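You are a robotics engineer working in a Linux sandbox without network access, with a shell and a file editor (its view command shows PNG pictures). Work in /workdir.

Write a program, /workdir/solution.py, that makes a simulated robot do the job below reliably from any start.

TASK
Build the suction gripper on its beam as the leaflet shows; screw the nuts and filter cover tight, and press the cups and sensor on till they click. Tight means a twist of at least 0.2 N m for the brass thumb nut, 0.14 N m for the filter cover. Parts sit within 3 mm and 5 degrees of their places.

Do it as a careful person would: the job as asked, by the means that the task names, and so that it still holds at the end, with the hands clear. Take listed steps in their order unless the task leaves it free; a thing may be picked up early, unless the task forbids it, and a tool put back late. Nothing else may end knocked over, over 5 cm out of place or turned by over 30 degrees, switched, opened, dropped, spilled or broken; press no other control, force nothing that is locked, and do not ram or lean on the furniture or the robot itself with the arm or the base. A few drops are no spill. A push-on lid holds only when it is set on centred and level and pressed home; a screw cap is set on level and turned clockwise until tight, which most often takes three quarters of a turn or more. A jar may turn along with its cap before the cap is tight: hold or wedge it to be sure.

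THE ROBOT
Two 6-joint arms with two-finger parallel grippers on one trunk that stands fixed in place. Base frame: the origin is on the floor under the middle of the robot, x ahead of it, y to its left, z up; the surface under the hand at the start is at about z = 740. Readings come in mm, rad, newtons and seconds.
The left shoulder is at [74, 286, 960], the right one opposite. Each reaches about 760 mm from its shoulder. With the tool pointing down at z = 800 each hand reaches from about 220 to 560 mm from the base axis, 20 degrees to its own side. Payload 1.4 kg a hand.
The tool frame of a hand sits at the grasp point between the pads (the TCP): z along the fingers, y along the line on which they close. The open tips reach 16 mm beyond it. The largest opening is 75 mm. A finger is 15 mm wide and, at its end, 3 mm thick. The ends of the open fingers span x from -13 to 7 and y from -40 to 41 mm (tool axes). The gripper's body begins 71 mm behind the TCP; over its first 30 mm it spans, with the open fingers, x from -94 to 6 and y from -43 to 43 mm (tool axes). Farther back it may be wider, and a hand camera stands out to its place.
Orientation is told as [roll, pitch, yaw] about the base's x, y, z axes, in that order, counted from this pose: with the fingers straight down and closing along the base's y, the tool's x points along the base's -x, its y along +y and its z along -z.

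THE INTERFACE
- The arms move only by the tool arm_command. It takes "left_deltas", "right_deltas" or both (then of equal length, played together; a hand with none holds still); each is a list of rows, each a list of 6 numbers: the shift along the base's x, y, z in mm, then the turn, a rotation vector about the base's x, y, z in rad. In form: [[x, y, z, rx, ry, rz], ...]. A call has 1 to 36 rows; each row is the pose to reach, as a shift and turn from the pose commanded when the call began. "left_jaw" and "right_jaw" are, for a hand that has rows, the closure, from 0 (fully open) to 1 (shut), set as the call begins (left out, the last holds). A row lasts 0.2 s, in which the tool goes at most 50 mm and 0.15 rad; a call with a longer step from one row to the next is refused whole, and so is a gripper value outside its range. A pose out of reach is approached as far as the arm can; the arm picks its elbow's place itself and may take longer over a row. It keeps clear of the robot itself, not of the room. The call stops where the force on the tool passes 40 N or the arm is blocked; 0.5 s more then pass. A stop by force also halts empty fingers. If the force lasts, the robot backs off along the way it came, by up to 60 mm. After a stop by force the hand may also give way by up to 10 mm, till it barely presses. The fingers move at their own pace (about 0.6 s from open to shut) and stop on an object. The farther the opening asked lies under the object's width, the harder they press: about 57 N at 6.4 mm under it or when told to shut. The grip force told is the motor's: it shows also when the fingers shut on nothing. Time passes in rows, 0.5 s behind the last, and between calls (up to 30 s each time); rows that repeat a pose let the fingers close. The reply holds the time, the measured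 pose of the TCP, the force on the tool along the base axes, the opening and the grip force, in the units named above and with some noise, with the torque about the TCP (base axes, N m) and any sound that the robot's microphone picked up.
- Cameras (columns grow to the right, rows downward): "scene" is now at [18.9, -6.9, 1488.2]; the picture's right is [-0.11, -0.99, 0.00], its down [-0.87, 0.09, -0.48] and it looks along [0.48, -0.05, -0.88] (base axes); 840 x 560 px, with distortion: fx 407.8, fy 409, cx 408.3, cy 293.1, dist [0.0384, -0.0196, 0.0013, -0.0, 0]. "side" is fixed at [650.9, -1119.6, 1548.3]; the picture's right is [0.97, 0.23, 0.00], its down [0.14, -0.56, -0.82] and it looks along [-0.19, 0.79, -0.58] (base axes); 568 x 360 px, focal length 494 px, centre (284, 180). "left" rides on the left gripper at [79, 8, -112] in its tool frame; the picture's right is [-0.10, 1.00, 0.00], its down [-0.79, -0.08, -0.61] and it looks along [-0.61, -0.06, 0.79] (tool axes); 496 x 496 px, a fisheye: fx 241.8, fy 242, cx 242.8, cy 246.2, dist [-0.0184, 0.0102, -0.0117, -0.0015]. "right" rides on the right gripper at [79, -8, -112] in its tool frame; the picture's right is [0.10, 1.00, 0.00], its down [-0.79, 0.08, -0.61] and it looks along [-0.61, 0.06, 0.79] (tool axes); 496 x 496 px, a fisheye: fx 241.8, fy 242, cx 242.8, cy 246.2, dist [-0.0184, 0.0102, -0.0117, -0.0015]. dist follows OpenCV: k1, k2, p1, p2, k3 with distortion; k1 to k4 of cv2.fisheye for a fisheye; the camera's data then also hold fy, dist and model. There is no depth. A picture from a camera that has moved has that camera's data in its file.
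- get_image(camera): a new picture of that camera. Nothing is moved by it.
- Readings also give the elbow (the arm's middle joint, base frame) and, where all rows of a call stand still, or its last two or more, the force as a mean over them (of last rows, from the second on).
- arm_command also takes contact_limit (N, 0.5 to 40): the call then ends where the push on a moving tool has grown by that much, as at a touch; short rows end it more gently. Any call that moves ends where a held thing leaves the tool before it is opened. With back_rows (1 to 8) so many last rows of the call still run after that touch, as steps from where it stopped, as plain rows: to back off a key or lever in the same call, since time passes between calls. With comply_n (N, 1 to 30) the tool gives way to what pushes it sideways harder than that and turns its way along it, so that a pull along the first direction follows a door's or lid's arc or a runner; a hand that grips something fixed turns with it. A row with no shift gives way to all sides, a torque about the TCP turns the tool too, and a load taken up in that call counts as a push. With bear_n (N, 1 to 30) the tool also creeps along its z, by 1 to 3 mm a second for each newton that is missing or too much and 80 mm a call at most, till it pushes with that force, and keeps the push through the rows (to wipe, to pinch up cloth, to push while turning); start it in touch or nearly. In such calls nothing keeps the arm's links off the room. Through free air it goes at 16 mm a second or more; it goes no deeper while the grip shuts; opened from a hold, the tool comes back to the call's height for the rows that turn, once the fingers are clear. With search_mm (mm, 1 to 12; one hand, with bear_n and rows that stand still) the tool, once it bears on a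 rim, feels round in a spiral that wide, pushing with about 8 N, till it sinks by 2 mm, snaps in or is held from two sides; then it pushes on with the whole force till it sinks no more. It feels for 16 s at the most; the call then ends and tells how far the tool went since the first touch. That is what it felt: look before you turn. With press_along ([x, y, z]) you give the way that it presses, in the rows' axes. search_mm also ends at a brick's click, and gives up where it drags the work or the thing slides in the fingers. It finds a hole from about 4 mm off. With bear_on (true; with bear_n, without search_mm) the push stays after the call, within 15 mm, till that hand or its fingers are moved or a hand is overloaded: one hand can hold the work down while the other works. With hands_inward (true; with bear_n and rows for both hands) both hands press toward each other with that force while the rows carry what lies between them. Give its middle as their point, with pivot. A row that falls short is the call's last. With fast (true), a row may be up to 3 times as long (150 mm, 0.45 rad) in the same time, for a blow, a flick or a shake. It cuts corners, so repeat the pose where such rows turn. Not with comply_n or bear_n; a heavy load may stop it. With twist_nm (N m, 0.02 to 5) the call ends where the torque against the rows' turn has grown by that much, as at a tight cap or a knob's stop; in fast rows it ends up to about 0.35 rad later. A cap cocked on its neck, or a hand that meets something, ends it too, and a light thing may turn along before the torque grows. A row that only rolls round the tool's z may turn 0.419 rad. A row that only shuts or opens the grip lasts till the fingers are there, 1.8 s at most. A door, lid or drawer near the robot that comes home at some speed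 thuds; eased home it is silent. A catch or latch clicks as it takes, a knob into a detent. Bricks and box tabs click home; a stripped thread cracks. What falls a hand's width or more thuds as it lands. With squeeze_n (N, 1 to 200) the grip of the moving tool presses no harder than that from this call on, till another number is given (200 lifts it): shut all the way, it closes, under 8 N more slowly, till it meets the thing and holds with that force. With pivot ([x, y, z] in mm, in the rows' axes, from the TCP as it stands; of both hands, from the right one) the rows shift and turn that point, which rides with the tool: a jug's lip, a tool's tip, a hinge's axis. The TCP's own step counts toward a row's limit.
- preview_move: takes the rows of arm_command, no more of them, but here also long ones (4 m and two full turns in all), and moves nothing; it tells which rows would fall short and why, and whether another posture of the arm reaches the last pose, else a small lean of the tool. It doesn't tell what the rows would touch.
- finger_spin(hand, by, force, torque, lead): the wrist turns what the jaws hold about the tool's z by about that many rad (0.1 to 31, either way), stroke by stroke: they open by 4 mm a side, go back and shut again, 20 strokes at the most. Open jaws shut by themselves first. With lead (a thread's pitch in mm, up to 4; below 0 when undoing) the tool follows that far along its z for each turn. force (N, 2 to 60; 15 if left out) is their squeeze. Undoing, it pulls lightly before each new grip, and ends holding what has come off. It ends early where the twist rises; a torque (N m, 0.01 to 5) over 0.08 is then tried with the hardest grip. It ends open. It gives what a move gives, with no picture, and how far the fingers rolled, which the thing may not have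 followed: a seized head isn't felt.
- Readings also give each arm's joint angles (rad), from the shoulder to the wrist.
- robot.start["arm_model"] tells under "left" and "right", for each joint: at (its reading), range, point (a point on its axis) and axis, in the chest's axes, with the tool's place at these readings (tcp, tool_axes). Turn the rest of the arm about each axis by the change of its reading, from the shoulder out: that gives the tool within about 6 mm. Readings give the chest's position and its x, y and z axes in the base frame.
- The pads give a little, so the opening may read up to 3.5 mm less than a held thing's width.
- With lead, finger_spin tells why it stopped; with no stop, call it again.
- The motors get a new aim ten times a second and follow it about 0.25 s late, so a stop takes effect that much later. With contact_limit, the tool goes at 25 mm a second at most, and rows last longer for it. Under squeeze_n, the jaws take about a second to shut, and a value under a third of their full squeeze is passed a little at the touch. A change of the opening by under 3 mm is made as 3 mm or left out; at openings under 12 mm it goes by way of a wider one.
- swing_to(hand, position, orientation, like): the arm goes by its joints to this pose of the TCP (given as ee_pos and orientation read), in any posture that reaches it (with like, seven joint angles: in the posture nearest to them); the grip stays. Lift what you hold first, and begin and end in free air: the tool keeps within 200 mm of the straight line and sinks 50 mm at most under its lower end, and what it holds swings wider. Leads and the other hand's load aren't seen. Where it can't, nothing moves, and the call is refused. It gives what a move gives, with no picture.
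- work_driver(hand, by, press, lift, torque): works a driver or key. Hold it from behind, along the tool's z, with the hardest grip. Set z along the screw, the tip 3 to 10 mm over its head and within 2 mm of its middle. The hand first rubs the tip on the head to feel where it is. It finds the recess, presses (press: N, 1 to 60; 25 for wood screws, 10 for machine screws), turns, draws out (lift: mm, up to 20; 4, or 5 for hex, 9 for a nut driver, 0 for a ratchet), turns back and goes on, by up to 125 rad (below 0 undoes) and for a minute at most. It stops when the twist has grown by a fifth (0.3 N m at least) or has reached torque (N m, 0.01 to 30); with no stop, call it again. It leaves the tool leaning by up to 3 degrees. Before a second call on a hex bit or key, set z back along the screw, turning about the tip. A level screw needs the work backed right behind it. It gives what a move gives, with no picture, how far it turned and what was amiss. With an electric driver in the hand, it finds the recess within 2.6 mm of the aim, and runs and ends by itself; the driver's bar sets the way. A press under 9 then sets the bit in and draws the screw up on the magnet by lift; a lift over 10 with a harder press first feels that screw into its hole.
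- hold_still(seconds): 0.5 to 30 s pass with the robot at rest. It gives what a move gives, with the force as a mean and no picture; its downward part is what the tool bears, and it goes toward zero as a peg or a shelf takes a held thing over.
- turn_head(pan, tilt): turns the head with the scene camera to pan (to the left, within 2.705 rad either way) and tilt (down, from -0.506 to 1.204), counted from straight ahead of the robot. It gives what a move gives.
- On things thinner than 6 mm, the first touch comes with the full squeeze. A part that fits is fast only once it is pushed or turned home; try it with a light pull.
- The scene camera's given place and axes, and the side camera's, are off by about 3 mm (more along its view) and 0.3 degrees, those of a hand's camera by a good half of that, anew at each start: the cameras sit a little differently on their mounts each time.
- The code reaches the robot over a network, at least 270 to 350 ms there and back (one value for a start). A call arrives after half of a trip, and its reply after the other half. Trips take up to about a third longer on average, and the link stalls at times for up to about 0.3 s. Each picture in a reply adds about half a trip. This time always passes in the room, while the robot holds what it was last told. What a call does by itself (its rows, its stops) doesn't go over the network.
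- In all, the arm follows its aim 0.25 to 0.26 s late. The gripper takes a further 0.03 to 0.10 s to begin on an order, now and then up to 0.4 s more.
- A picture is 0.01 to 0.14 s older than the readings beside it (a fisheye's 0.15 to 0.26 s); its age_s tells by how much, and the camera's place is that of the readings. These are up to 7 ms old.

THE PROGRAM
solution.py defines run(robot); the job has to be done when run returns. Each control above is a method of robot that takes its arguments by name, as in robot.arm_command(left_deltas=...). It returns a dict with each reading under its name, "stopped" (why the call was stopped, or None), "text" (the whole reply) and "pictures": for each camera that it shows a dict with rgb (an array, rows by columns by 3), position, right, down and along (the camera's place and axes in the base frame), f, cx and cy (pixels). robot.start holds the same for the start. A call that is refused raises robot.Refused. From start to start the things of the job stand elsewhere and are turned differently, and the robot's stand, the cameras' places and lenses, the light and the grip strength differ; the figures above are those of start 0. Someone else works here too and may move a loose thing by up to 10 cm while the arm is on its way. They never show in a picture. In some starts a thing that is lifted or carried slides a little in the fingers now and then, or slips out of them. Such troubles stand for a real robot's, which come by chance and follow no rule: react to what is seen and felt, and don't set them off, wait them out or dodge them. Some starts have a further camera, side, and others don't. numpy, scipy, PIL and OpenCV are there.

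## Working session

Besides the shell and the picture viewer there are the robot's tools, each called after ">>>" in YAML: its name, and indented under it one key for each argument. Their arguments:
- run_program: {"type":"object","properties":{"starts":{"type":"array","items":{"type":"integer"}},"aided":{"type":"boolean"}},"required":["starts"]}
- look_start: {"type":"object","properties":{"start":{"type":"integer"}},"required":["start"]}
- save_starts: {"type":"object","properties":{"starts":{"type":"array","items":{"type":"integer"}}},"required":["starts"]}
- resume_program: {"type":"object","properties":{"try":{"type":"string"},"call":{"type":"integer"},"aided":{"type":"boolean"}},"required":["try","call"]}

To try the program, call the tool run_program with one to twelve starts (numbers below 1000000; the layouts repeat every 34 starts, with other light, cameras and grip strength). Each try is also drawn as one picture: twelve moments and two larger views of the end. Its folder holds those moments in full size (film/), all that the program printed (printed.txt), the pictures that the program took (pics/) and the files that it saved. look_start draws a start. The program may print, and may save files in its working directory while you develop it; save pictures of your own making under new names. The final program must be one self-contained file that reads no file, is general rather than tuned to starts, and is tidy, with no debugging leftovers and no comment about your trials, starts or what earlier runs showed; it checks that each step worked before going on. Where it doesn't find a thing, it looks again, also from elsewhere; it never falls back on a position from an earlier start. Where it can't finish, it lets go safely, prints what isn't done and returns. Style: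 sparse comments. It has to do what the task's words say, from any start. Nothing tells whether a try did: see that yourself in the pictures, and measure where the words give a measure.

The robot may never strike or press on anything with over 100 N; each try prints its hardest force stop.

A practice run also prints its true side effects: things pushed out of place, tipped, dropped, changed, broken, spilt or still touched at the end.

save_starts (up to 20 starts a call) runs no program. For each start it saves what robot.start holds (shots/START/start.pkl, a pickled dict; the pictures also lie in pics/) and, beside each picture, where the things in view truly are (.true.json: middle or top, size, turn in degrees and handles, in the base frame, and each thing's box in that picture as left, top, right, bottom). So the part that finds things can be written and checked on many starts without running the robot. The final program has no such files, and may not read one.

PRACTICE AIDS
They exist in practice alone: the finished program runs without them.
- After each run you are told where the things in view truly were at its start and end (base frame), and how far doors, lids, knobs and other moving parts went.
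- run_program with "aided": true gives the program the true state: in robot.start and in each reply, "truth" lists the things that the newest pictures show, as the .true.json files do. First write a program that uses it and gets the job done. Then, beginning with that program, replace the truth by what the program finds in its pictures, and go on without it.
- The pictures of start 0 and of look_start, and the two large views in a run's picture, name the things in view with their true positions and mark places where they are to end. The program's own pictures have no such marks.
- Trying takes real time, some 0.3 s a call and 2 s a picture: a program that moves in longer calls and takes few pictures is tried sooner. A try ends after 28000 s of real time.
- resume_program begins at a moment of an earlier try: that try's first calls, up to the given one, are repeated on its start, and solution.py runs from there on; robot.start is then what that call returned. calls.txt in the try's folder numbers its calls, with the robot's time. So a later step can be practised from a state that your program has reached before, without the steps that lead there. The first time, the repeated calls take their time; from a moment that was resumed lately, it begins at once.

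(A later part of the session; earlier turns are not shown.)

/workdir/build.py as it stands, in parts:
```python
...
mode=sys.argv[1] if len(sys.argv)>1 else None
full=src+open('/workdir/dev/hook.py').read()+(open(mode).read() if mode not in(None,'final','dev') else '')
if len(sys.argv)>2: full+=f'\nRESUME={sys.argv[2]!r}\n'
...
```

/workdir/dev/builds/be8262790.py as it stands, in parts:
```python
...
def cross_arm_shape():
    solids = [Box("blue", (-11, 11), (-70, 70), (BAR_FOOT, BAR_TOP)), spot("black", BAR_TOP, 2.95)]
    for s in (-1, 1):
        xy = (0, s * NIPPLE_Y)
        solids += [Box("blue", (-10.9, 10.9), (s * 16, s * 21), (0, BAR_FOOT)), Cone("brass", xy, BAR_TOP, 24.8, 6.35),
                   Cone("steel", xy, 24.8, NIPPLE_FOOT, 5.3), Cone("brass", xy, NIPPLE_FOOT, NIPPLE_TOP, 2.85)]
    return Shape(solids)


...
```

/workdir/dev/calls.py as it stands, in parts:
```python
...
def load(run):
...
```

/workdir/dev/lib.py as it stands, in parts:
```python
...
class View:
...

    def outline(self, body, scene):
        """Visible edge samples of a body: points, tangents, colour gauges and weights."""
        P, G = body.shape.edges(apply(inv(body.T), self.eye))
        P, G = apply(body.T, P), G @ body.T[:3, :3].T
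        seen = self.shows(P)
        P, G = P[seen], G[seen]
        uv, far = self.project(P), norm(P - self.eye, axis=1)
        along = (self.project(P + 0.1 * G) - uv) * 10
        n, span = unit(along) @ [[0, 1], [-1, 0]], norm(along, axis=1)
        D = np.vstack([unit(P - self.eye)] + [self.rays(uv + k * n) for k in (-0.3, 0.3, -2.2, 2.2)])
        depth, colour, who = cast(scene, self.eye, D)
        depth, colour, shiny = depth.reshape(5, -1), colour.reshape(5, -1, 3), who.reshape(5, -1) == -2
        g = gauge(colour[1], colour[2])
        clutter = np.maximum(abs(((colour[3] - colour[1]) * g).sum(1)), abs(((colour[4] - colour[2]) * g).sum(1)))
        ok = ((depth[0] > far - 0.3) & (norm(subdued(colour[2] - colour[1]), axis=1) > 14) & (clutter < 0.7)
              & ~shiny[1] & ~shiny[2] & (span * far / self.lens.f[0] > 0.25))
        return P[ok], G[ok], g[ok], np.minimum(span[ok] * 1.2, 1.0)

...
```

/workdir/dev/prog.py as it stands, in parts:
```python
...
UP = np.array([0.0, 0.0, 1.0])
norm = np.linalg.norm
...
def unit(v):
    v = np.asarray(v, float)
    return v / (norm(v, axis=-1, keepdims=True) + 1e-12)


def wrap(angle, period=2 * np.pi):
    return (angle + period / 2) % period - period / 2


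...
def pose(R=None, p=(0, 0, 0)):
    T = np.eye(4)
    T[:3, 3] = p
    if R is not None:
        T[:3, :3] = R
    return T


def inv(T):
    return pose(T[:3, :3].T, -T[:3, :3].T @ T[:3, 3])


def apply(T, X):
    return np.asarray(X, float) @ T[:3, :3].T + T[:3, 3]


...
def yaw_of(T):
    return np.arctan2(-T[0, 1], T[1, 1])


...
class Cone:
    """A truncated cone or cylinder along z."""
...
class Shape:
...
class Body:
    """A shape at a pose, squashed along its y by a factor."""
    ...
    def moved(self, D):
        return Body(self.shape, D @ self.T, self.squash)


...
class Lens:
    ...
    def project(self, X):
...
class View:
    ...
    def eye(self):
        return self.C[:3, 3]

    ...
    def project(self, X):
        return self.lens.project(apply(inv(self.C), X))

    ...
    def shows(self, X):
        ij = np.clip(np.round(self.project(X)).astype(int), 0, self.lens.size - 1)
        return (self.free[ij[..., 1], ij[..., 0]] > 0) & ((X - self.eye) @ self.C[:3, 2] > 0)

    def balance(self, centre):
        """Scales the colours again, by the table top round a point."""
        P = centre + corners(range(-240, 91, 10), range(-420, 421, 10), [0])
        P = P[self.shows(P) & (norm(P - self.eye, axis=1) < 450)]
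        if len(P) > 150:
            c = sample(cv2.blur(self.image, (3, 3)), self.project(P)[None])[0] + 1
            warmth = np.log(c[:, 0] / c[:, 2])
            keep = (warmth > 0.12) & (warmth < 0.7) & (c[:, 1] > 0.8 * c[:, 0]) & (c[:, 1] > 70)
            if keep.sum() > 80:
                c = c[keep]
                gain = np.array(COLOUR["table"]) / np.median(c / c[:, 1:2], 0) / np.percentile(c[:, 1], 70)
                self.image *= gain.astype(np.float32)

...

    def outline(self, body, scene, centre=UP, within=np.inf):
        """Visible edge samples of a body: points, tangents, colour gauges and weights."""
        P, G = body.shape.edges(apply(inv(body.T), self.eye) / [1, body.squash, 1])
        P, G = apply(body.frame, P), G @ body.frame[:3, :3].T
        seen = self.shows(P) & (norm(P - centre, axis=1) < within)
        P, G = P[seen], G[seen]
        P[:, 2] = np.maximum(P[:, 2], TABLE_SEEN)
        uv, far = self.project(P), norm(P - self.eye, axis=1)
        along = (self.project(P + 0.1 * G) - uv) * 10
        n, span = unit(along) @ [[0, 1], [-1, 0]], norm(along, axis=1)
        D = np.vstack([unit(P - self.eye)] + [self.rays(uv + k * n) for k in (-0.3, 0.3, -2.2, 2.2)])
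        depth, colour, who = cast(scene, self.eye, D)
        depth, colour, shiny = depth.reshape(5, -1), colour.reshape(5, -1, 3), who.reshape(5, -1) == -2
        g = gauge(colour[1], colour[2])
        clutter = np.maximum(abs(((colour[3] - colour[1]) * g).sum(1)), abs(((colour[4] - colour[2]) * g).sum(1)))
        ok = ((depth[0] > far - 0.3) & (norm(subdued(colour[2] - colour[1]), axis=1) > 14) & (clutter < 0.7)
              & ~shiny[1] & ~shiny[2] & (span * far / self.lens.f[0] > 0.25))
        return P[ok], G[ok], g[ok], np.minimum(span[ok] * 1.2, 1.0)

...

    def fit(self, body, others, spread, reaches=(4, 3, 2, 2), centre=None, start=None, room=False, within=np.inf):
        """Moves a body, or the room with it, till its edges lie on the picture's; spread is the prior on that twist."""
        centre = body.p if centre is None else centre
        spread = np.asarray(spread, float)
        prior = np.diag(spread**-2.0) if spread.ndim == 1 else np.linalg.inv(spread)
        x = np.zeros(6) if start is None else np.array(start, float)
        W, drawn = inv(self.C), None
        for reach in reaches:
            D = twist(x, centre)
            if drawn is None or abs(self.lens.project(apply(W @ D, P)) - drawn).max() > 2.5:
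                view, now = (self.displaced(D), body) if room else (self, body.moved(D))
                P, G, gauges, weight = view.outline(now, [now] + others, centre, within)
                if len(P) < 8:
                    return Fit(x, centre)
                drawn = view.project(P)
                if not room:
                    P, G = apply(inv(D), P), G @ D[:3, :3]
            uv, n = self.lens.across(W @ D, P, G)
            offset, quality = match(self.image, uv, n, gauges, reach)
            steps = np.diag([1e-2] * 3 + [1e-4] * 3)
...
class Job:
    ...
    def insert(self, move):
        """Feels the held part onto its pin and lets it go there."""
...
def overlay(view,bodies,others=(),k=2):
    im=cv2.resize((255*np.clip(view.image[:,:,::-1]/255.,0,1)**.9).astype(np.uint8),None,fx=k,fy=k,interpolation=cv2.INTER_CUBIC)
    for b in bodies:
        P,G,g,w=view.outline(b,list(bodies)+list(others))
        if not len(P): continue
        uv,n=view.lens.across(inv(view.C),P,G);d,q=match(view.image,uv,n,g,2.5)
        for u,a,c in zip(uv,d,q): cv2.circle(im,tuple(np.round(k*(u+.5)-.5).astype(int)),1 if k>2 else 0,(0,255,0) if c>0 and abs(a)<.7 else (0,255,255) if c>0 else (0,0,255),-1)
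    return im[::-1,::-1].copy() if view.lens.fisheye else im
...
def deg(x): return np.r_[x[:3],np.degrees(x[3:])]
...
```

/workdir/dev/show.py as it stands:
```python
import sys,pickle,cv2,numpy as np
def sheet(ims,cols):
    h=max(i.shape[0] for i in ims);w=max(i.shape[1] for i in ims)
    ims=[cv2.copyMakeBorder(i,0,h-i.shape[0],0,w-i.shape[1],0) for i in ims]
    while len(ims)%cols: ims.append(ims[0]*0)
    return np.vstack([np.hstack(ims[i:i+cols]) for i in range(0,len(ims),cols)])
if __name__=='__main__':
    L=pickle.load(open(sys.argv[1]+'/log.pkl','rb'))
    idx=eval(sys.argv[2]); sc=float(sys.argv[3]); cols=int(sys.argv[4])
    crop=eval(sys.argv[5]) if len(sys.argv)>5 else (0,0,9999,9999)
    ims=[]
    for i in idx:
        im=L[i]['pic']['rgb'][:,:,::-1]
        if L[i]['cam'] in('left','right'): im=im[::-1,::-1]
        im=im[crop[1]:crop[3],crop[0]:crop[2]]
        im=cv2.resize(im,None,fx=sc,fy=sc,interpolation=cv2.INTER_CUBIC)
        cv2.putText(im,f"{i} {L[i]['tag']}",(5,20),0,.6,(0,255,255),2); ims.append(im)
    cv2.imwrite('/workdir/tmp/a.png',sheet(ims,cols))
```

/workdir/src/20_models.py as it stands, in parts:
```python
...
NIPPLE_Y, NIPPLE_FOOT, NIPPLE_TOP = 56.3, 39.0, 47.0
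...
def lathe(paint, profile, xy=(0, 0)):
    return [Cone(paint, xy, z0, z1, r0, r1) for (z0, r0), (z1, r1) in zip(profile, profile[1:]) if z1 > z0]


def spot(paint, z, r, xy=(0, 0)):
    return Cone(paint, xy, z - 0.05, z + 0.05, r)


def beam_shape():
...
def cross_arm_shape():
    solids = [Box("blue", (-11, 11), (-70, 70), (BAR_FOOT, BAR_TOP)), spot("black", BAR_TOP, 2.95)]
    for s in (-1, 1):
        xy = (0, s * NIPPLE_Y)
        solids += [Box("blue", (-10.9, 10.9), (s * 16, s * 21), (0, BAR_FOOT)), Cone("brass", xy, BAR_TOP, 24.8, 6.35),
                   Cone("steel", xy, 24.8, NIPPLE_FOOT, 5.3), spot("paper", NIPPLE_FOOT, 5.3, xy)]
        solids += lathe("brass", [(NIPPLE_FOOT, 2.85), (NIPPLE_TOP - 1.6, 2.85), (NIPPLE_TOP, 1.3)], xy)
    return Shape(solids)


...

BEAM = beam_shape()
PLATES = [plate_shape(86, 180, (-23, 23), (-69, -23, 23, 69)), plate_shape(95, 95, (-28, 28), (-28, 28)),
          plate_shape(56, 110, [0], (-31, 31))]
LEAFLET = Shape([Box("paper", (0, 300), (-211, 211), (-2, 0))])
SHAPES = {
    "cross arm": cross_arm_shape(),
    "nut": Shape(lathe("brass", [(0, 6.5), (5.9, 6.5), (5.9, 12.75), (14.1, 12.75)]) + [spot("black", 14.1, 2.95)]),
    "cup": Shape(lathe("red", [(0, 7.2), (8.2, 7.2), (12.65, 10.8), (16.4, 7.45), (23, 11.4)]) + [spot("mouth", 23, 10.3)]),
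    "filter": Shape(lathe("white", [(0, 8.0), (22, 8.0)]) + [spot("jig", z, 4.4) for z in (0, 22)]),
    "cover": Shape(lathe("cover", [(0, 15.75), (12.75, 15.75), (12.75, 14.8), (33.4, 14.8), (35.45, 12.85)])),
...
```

View /workdir/tmp/a.png

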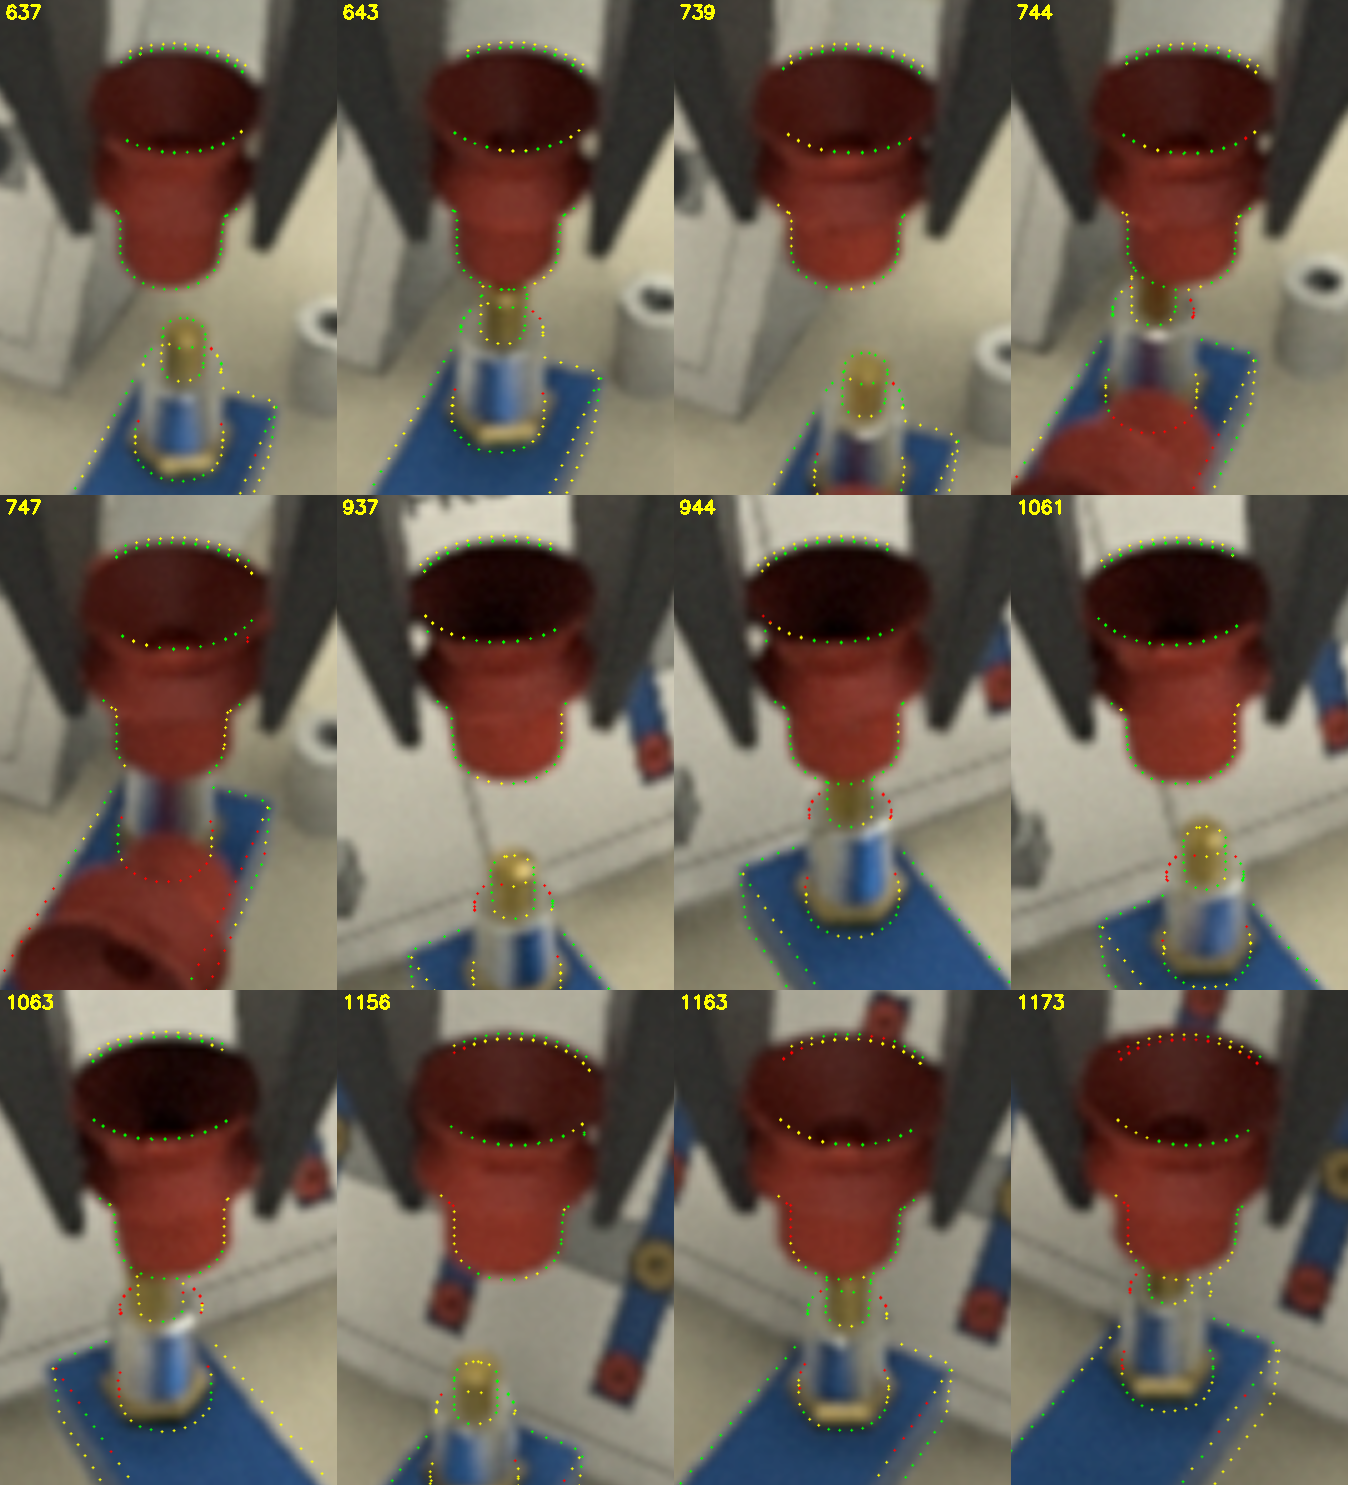

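```bash
cd /workdir; python3 - <<'E'
p='src/20_models.py'; s=open(p).read()
s=s.replace('''spot("paper", NIPPLE_FOOT, 5.3, xy)]
        solids += lathe("brass", [(NIPPLE_FOOT, 2.85), (NIPPLE_TOP - 1.6, 2.85), (NIPPLE_TOP, 1.3)], xy)
''','''Cone("brass", xy, NIPPLE_FOOT, NIPPLE_TOP, 2.85)]
''')
s=s.replace('''BEAM = beam_shape()
''','''BEAM = beam_shape()
PIN = Shape(lathe("brass", [(0, 2.85), (6.6, 2.85), (8.2, 1.3)]))
''')
s=s.replace('''[spot("mouth", 23, 10.3)]''','''[spot("mouth", 23, 10.6)]''')
open(p,'w').write(s)
p='src/10_vision.py'; s=open(p).read()
s=s.replace('''    def outline(self, body, scene, centre=UP, within=np.inf):''','''    def outline(self, body, scene):''').replace("self.shows(P) & (norm(P - centre, axis=1) < within)","self.shows(P)").replace(", room=False, within=np.inf):",", room=False):").replace(", centre, within)",")")
open(p,'w').write(s)
E
python3 build.py; cat > tmp/c1.py <<'E'
import sys,glob;sys.path.insert(0,'/workdir/dev')
from prog import *
from show import sheet
ims=[]
for n in (637,643,739,744,747,937,944,1061,1063,1156,1163,1173):
    v,Ts,shapes,others=pickle.load(open(f'runs/034_start0/v/{n:04d}_held.pkl','rb'));v.image=v.image.astype(np.float32)
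    b=Body(SHAPES['cup'],Ts[0],float(sys.argv[1]));ray=unit(b.centre-v.eye)
    S=np.diag([1.5]*3+[.025,.025,1e-4])**2;S[:3,:3]+=9*np.outer(ray,ray)
    f=v.fit(b,others,S,(5,3,3,3),b.centre);b=b.moved(f.D)
    bar=[o for o in others if len(o.shape.solids)==10 and norm(o.p[:2]-b.p[:2])<75][0]
    p=min((apply(bar.T,[0,s*NIPPLE_Y,NIPPLE_FOOT]) for s in(-1,1)),key=lambda p:norm(p-b.p))
    pin=Body(PIN,pose(None,p))
    g=v.fit(pin,[b],[1.5,1.5,.5,1e-4,1e-4,1e-4],(6,4,3,3));pin=pin.moved(g.D)
    print(n,'cup',round(f.score,2),int(f.count),'ray',round(f.x[:3]@ray,2),deg(f.x),'sq',round(b.squash,2),' pin',round(g.score,2),int(g.count),g.x[:3],'bar yaw',np.degrees(wrap(yaw_of(bar.T),np.pi/2)).round(2))
    k=5;crop=45;im=overlay(v,[b,pin],[],k)
    u=v.lens.size-1-v.project(b.p);im=cv2.getRectSubPix(im,(int(1.5*crop*k),int(2.2*crop*k)),tuple(float(x) for x in k*u));cv2.putText(im,str(n),(5,18),0,.6,(0,255,255),2);ims.append(im)
cv2.imwrite('tmp/a.png',sheet(ims,4))
E
python3 tmp/c1.py 0.92; python3 tmp/c1.py 1.0
```

```text
637 cup 0.85 82 ray 1.1 [ 1.19  0.42 -0.17  0.08 -0.39  0.  ] sq 0.92  pin 0.77 31 [ 0.17 -1.71 -0.05] bar yaw 0.9
643 cup 0.77 86 ray 0.63 [ 0.74  0.27 -0.01  0.64 -0.44  0.  ] sq 0.92  pin 0.74 26 [ 0.14 -0.5  -0.01] bar yaw 0.32
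739 cup 0.68 96 ray -0.0 [ 0.38 -0.17  0.4  -0.34 -0.12 -0.  ] sq 0.92  pin 0.78 35 [ 0.12 -1.59 -0.05] bar yaw -0.03
744 cup 0.69 97 ray -0.4 [ 0.09 -0.32  0.63 -0.25  0.1  -0.  ] sq 0.92  pin 0.72 15 [-0.27  0.04 -0.03] bar yaw -0.4
747 cup 0.67 96 ray -1.84 [-1.03 -0.79  1.41 -0.37  0.01 -0.  ] sq 0.92  pin 0.0 0 [0. 0. 0.] bar yaw 0.2
937 cup 0.78 95 ray 0.03 [ 0.35  0.02  0.36 -0.54  0.11  0.  ] sq 0.92  pin 0.76 34 [ 0.63 -0.32  0.09] bar yaw 0.13
944 cup 0.78 95 ray 0.03 [ 0.28  0.01  0.28 -0.54  0.12  0.  ] sq 0.92  pin 0.81 14 [-0.33  0.34 -0.05] bar yaw 0.02
1061 cup 0.73 95 ray -0.36 [ 0.07  0.01  0.67 -0.22  0.57  0.  ] sq 0.92  pin 0.84 34 [ 0.79 -0.56  0.12] bar yaw 0.23
1063 cup 0.73 94 ray -0.79 [-0.23  0.2   0.91 -0.06  0.74  0.  ] sq 0.92  pin 0.29 14 [-0.24  0.32 -0.04] bar yaw 0.23
1156 cup 0.66 100 ray -2.73 [-1.79 -1.15  1.73  0.87 -0.69  0.  ] sq 0.92  pin 0.83 36 [1.1  2.63 0.23] bar yaw 0.12
1163 cup 0.55 101 ray -3.1 [-2.12 -1.18  1.94  0.71 -1.23 -0.  ] sq 0.92  pin 0.82 17 [-0.25 -0.15 -0.04] bar yaw -0.19
1173 cup 0.46 97 ray -2.87 [-2.2  -0.98  1.59  0.75 -1.36  0.  ] sq 0.92  pin 0.49 10 [-0.37  0.97  0.01] bar yaw -1.15
637 cup 0.76 75 ray 1.6 [ 1.42  0.96 -0.48  0.32 -0.1  -0.  ] sq 1.0  pin 0.77 31 [ 0.17 -1.71 -0.05] bar yaw 0.9
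643 cup 0.67 72 ray 0.97 [ 0.8   0.88 -0.24  0.49 -0.34  0.  ] sq 1.0  pin 0.74 26 [ 0.14 -0.5  -0.01] bar yaw 0.32
739 cup 0.79 85 ray 1.9 [ 1.83  0.5  -0.66 -0.34 -0.25 -0.  ] sq 1.0  pin 0.78 35 [ 0.12 -1.59 -0.05] bar yaw -0.03
744 cup 0.75 85 ray 1.46 [ 1.5   0.3  -0.43 -0.28  0.02 -0.  ] sq 1.0  pin 0.72 15 [-0.27  0.04 -0.03] bar yaw -0.4
747 cup 0.77 81 ray 0.12 [ 0.51 -0.24  0.3  -0.49 -0.08  0.  ] sq 1.0  pin 0.0 0 [0. 0. 0.] bar yaw 0.2
937 cup 0.85 81 ray 2.15 [ 1.88 -0.95 -0.77 -0.51  0.04 -0.  ] sq 1.0  pin 0.76 34 [ 0.63 -0.32  0.09] bar yaw 0.13
944 cup 0.84 81 ray 2.0 [ 1.69 -0.86 -0.8  -0.42  0.04  0.  ] sq 1.0  pin 0.82 15 [-0.36  0.36 -0.05] bar yaw 0.02
1061 cup 0.85 83 ray 0.91 [ 0.9  -0.71 -0.03 -0.13  0.56 -0.  ] sq 1.0  pin 0.84 34 [ 0.79 -0.56  0.12] bar yaw 0.23
1063 cup 0.85 82 ray 0.68 [ 0.73 -0.63  0.1   0.01  0.66 -0.  ] sq 1.0  pin 0.33 16 [-0.09  0.35 -0.02] bar yaw 0.23
1156 cup 0.81 84 ray -2.08 [-1.49 -0.51  1.38  0.94 -0.57  0.  ] sq 1.0  pin 0.83 36 [1.1  2.63 0.23] bar yaw 0.12
1163 cup 0.73 85 ray -2.78 [-2.06 -0.61  1.81  0.88 -1.17  0.  ] sq 1.0  pin 0.85 17 [-0.25 -0.17 -0.04] bar yaw -0.19
1173 cup 0.64 84 ray -1.86 [-1.64 -0.17  1.05  0.84 -1.59  0.  ] sq 1.0  pin 0.53 11 [-0.35  1.1   0.02] bar yaw -1.15
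```

View /workdir/tmp/a.png

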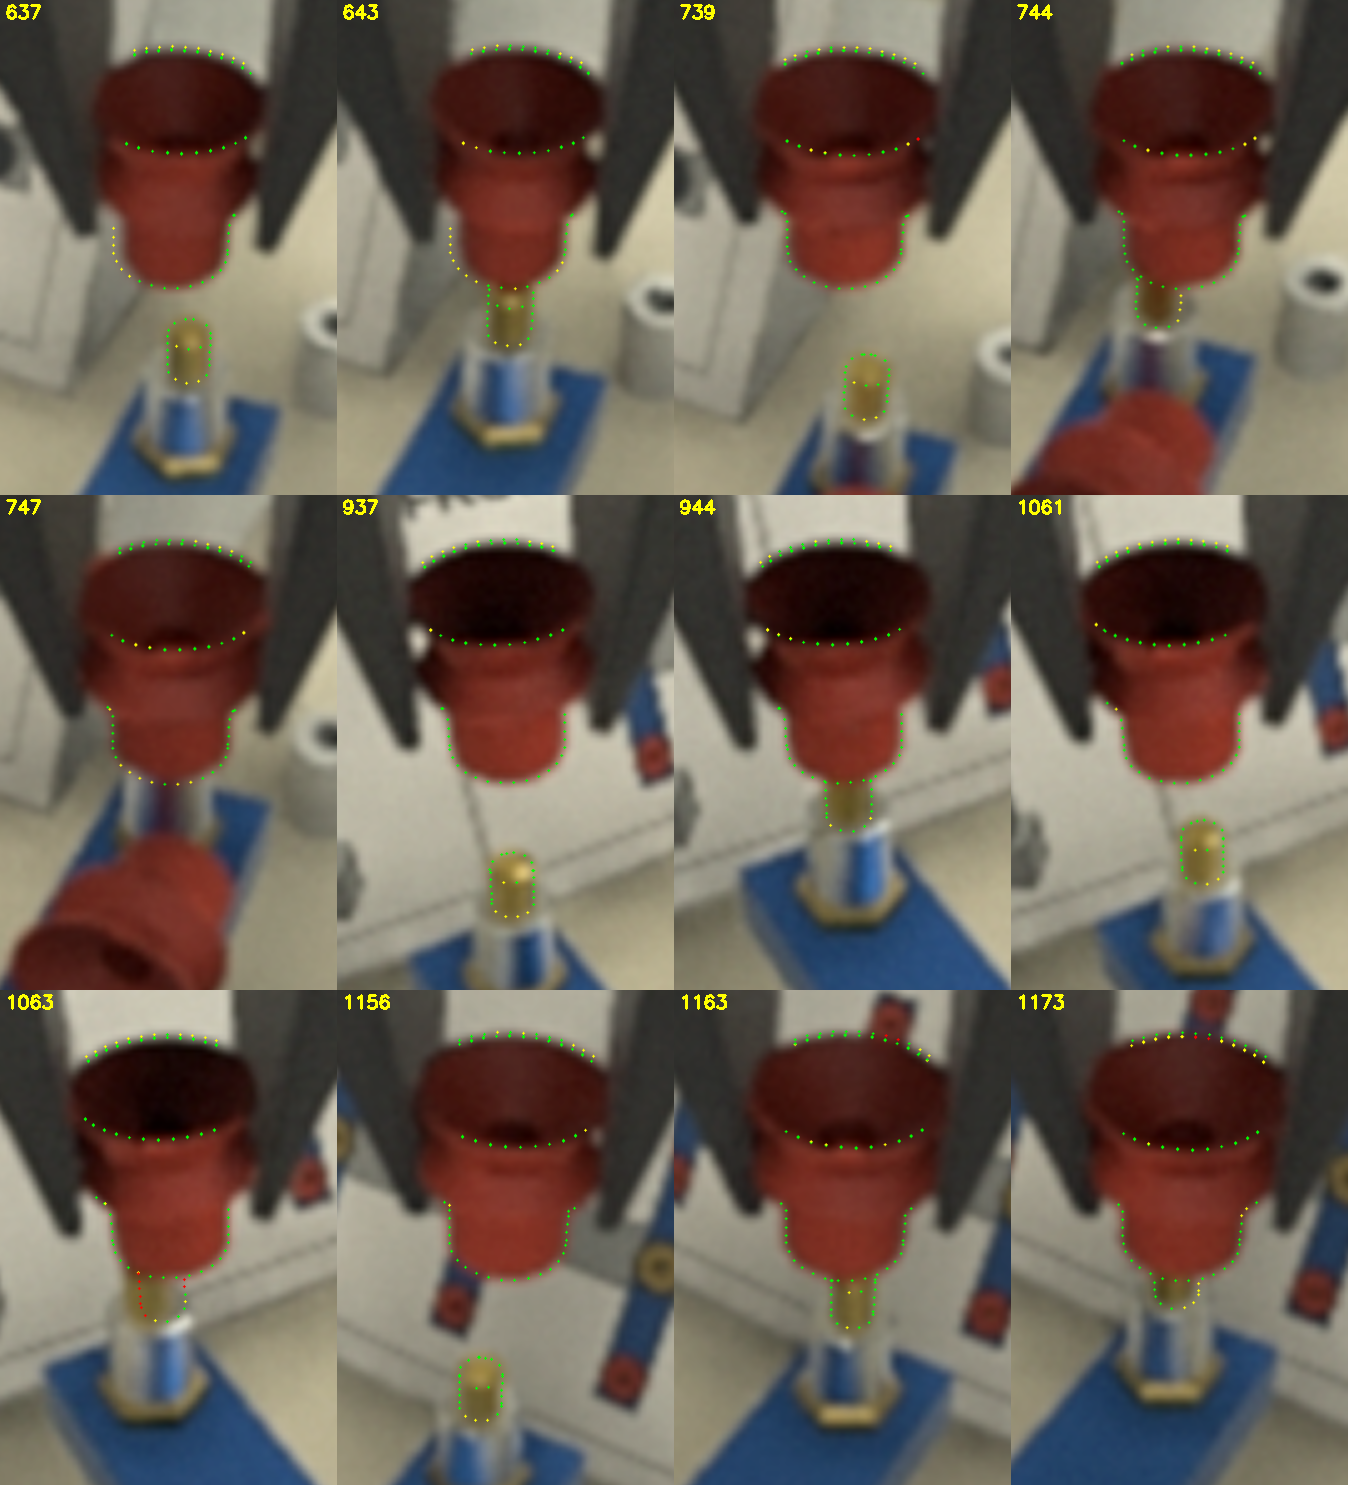

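```bash
cd /workdir; cat > tmp/c2.py <<'E'
import sys,glob;sys.path.insert(0,'/workdir/dev')
from prog import *
from show import sheet
ims=[]
for n in (1156,1163,739,1063):
    v,Ts,shapes,others=pickle.load(open(f'runs/034_start0/v/{n:04d}_held.pkl','rb'));v.image=v.image.astype(np.float32)
    beam=[o for o in others if o.shape.radius>200 and len(o.shape.solids)>10][0]
    f=v.fit(beam,[o for o in others if o is not beam],[3]*3+[.02]*3,(4,3,2,2),v.eye,room=True)
    C=np.linalg.inv(f.info+np.diag([3.]*3+[.02]*3)**0*np.diag([1/9]*3+[2500]*3));p=Ts[0][:3,3];A=np.c_[np.eye(3),np.cross(np.eye(3),p-v.eye).T]
    print(n,f.score,f.count,deg(f.x),'sd at pin',np.sqrt(np.diag(A@C@A.T)),'shift at pin',A@f.x)
    im=overlay(v,[beam]+[o for o in others if o.shape.radius<100 and o.p[2]>760],others,1.6);ims.append(im[250:])
cv2.imwrite('tmp/a.png',sheet(ims,2))
E
python3 tmp/c2.py; grep -n "^115[0-9].*look\|^116[0-9].*look\|^106.*look\|^ 73.*look\|^ 74.*look" runs/034_start0/log.txt
```

```text
1156 0.6531994124235101 358.7949181410846 [1.6  0.43 0.56 0.22 0.49 0.13] sd at pin [0.54 1.05 1.41] shift at pin [ 0.64  1.04 -0.12]
1163 0.6693681033108038 342.0944515295243 [ 1.41 -0.25 -1.5   0.22  0.54 -0.23] sd at pin [0.47 0.99 1.11] shift at pin [ 0.67 -0.25 -2.24]
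739 0.6610749527964229 581.6486057601915 [ 1.84 -0.25 -0.94 -0.11  0.49 -0.06] sd at pin [0.43 0.31 0.76] shift at pin [ 1.04 -0.57 -1.94]
1063 0.6541822216030339 505.3374421798698 [ 0.52  1.92  0.48 -0.04  0.21  0.02] sd at pin [0.38 0.34 0.76] shift at pin [0.17 1.88 0.15]
499: 730 2031.3 look right 0.55 [ 0.13  0.6   0.3   0.09 -0.02  0.  ]
503: 739 2046.3 look right 0.7 [-0.2   0.86 -0.07  0.1   0.01  0.17]
508: 744 2053.4 look right 0.65 [ 0.47 -1.42  0.38 -0.18 -0.12 -0.06]
515: 747 2059.7 look right 0.7 [-0.25 -0.06 -0.33 -0.03  0.08 -0.  ]
736:1061 2653.4 look left 0.71 [ 0.42  1.11  0.2   0.1  -0.09  0.14]
741:1063 2656.2 look left 0.65 [-0.08 -0.27  0.1  -0.03 -0.02 -0.08]
748:1066 2662.4 look left 0.72 [ 0.24 -0.82  0.37 -0.15 -0.14 -0.01]
809:1156 2852.8 look right 0.64 [ 1.12 -0.01  0.22  0.11 -0.36 -0.33]
814:1163 2863.3 look right 0.57 [ 0.13  0.05  0.01 -0.04 -0.07  0.2 ]
```

View /workdir/tmp/a.png

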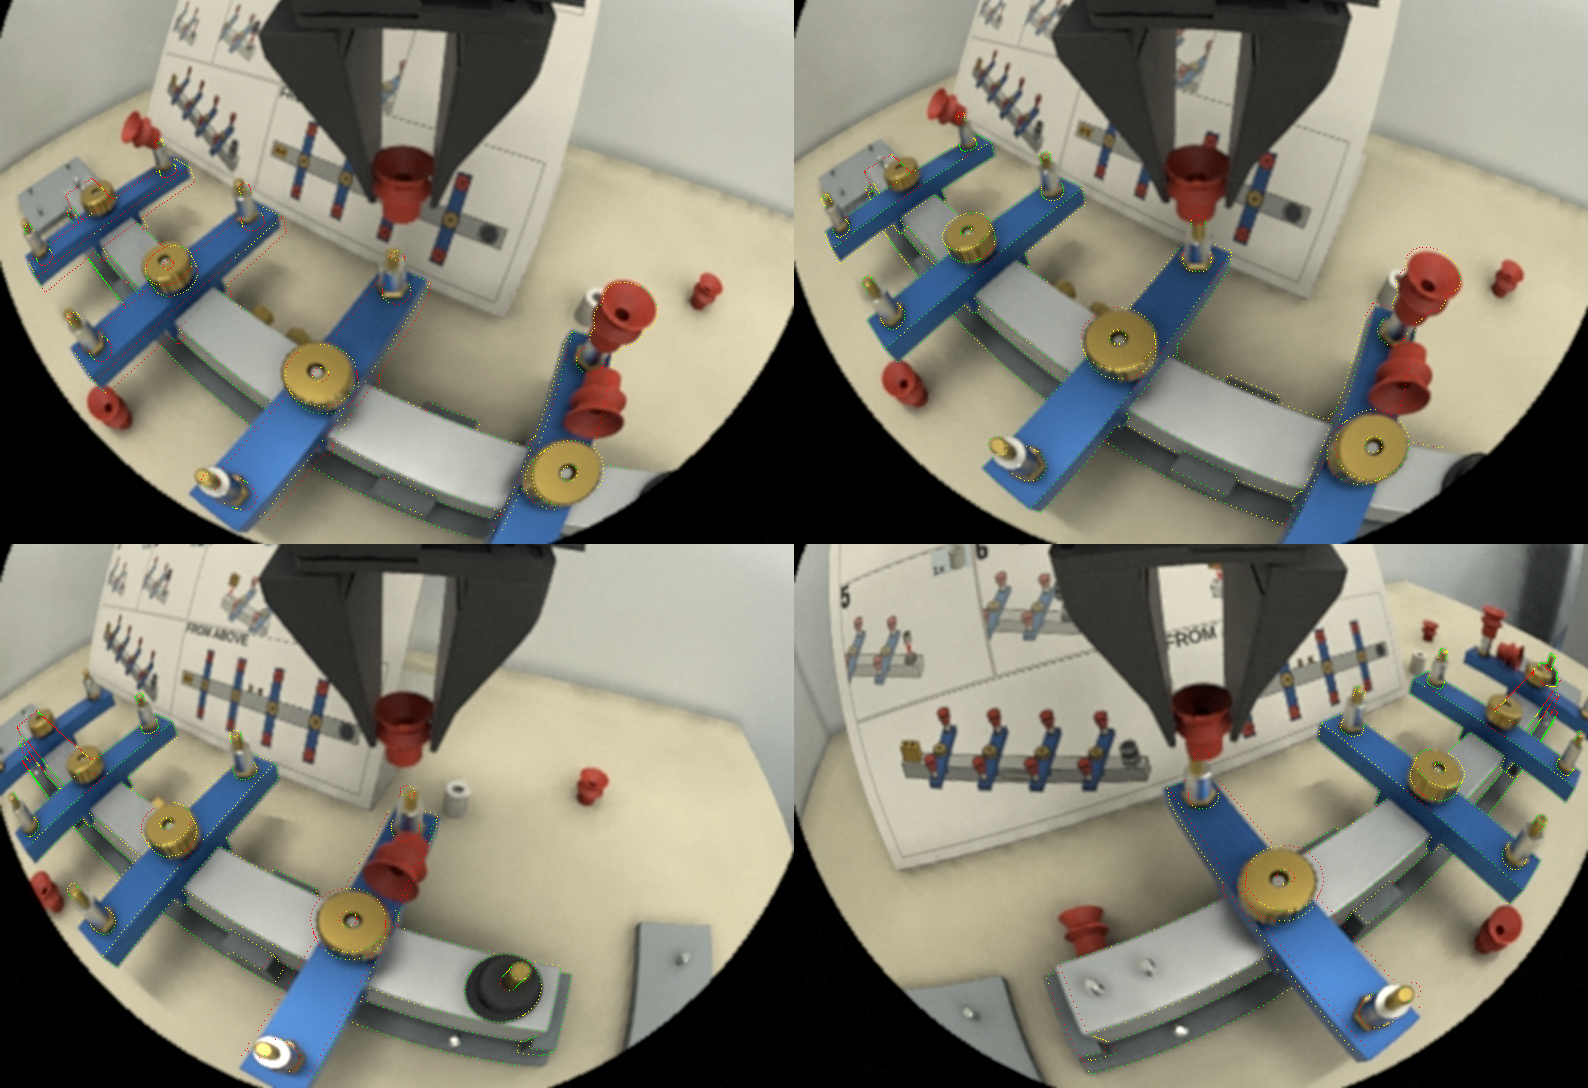

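```bash
cd /workdir; grep -h "TROUBLE\|   ! " runs/034_start*/log.txt | sed 's/^ *[0-9]* *[0-9.]* *//' | sed 's/[0-9.]\+/N/g' | cut -c1-260 | sort | uniq -c | sort -rn | head -30; grep -n "=====\|TROUBLE\|   ! " runs/034_start10/log.txt | cut -c1-330 | sed -n '1,200p' | grep -A12 "197\.\|196\." | head -40
```

```text
     17 ! stopped=stopped in row N (left hand): the force on the tool passed its limit at N N (the readings are from after the stop); the commanded pose is now the measured one stopped in row N (left hand)=the force on the tool passed its limit at N N (the readings ar
     16 TROUBLE Trouble('the fingers did not take the cross arm')
     15 TROUBLE Trouble('the left arm was stopped: stopped in row N (left hand): the force on the tool passed its limit at N N (the readings are from after the stop); the commanded pose is now the measured one')
     15 TROUBLE Trouble('the left arm fell short')
     15 ! left hand out of reach, approached as far as the arm can=row N (row N: the arm would meet the robot's body; short by N mm and N rad)
      9 TROUBLE Trouble('no cross arm was found')
      6 TROUBLE Trouble('a part nearby has been moved')
      5 ! stopped=stopped in row N (left hand): the held thing left the tool; the commanded pose is now the measured one stopped in row N (left hand)=the held thing left the tool; the commanded pose is now the measured one
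      4 ! stopped=stopped in row N (left hand): the torque grew by the amount asked; the commanded pose is now the measured one stopped in row N (left hand)=the torque grew by the amount asked; the commanded pose is now the measured one
      3 TROUBLE Trouble('the cup does not sit on its seat')
      3 TROUBLE Trouble('the cup did not click')
      3 ! stopped=stopped in row N (right hand): the torque grew by the amount asked; the commanded pose is now the measured one stopped in row N (right hand)=the torque grew by the amount asked; the commanded pose is now the measured one
      2 TROUBLE Trouble('the left arm was stopped: stopped in row N (left hand): the held thing left the tool; the commanded pose is now the measured one')
      2 TROUBLE Trouble('the cup is not in the fingers')
      2 TROUBLE Trouble('the cross arm is not in the fingers')
      2 ! stopped=stopped in row N (right hand): the held thing left the tool; the commanded pose is now the measured one stopped in row N (right hand)=the held thing left the tool; the commanded pose is now the measured one
      2 ! stopped=stopped in row N (right hand): the arm was blocked (hand on something outside); the commanded pose is now the measured one stopped in row N (right hand)=the arm was blocked (hand on something outside); the commanded pose is now the measured one
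      2 ! stopped=stopped in row N (left hand): the arm was blocked (hand on something outside); the commanded pose is now the measured one stopped in row N (left hand)=the arm was blocked (hand on something outside); the commanded pose is now the measured one
      1 TROUBLE Trouble('the right arm was stopped: stopped in row N (right hand): the held thing left the tool; the commanded pose is now the measured one')
      1 TROUBLE Trouble('the right arm fell short')
      1 TROUBLE Trouble('the nut is not where it was')
      1 TROUBLE Trouble('the cross arm does not sit on its seat')
      1 ! right hand out of reach, approached as far as the arm can=row N (row N: the arm would meet the robot's body; short by N mm and N rad)
      1 ! heard=snap
359: 483 1381.1 =====   4.2 nut       at [197. 107.] tilt 0 right h((0, 0, 13), None, 0) o42 pick(150,45) -> SEAT [ 446. -159.] (22,45)
362: 488 1398.1    ! right hand out of reach, approached as far as the arm can=row 1 (row 1: the arm would meet the robot's body; short by 11.0 mm and 0.017 rad)
363: 488 1398.1 TROUBLE Trouble('the right arm fell short')
365: 490 1401.7 =====   4.6 nut       at [191. 111.] tilt 0 left h((0, 0, 13), None, 0) o42 pick(-22,-5) -> [287.5 -12.5] (-60,-5)
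370: 494 1416.3 TROUBLE Trouble('the nut is not where it was')
373: 503 1437.7    ! left hand out of reach, approached as far as the arm can=row 2 (row 2: the arm would meet the robot's body; short by 4.0 mm and 0.0 rad)
374: 503 1437.7 TROUBLE Trouble('the left arm fell short')
377: 511 1460.0    ! left hand out of reach, approached as far as the arm can=row 2 (row 2: the arm would meet the robot's body; short by 6.0 mm and 0.0 rad)
378: 511 1460.0 TROUBLE Trouble('the left arm fell short')
381: 519 1482.4    ! left hand out of reach, approached as far as the arm can=row 2 (row 2: the arm would meet the robot's body; short by 5.0 mm and 0.0 rad)
382: 519 1482.4 TROUBLE Trouble('the left arm fell short')
385: 527 1504.6    ! left hand out of reach, approached as far as the arm can=row 2 (row 2: the arm would meet the robot's body; short by 4.0 mm and 0.0 rad)
386: 527 1504.6 TROUBLE Trouble('the left arm fell short')
```

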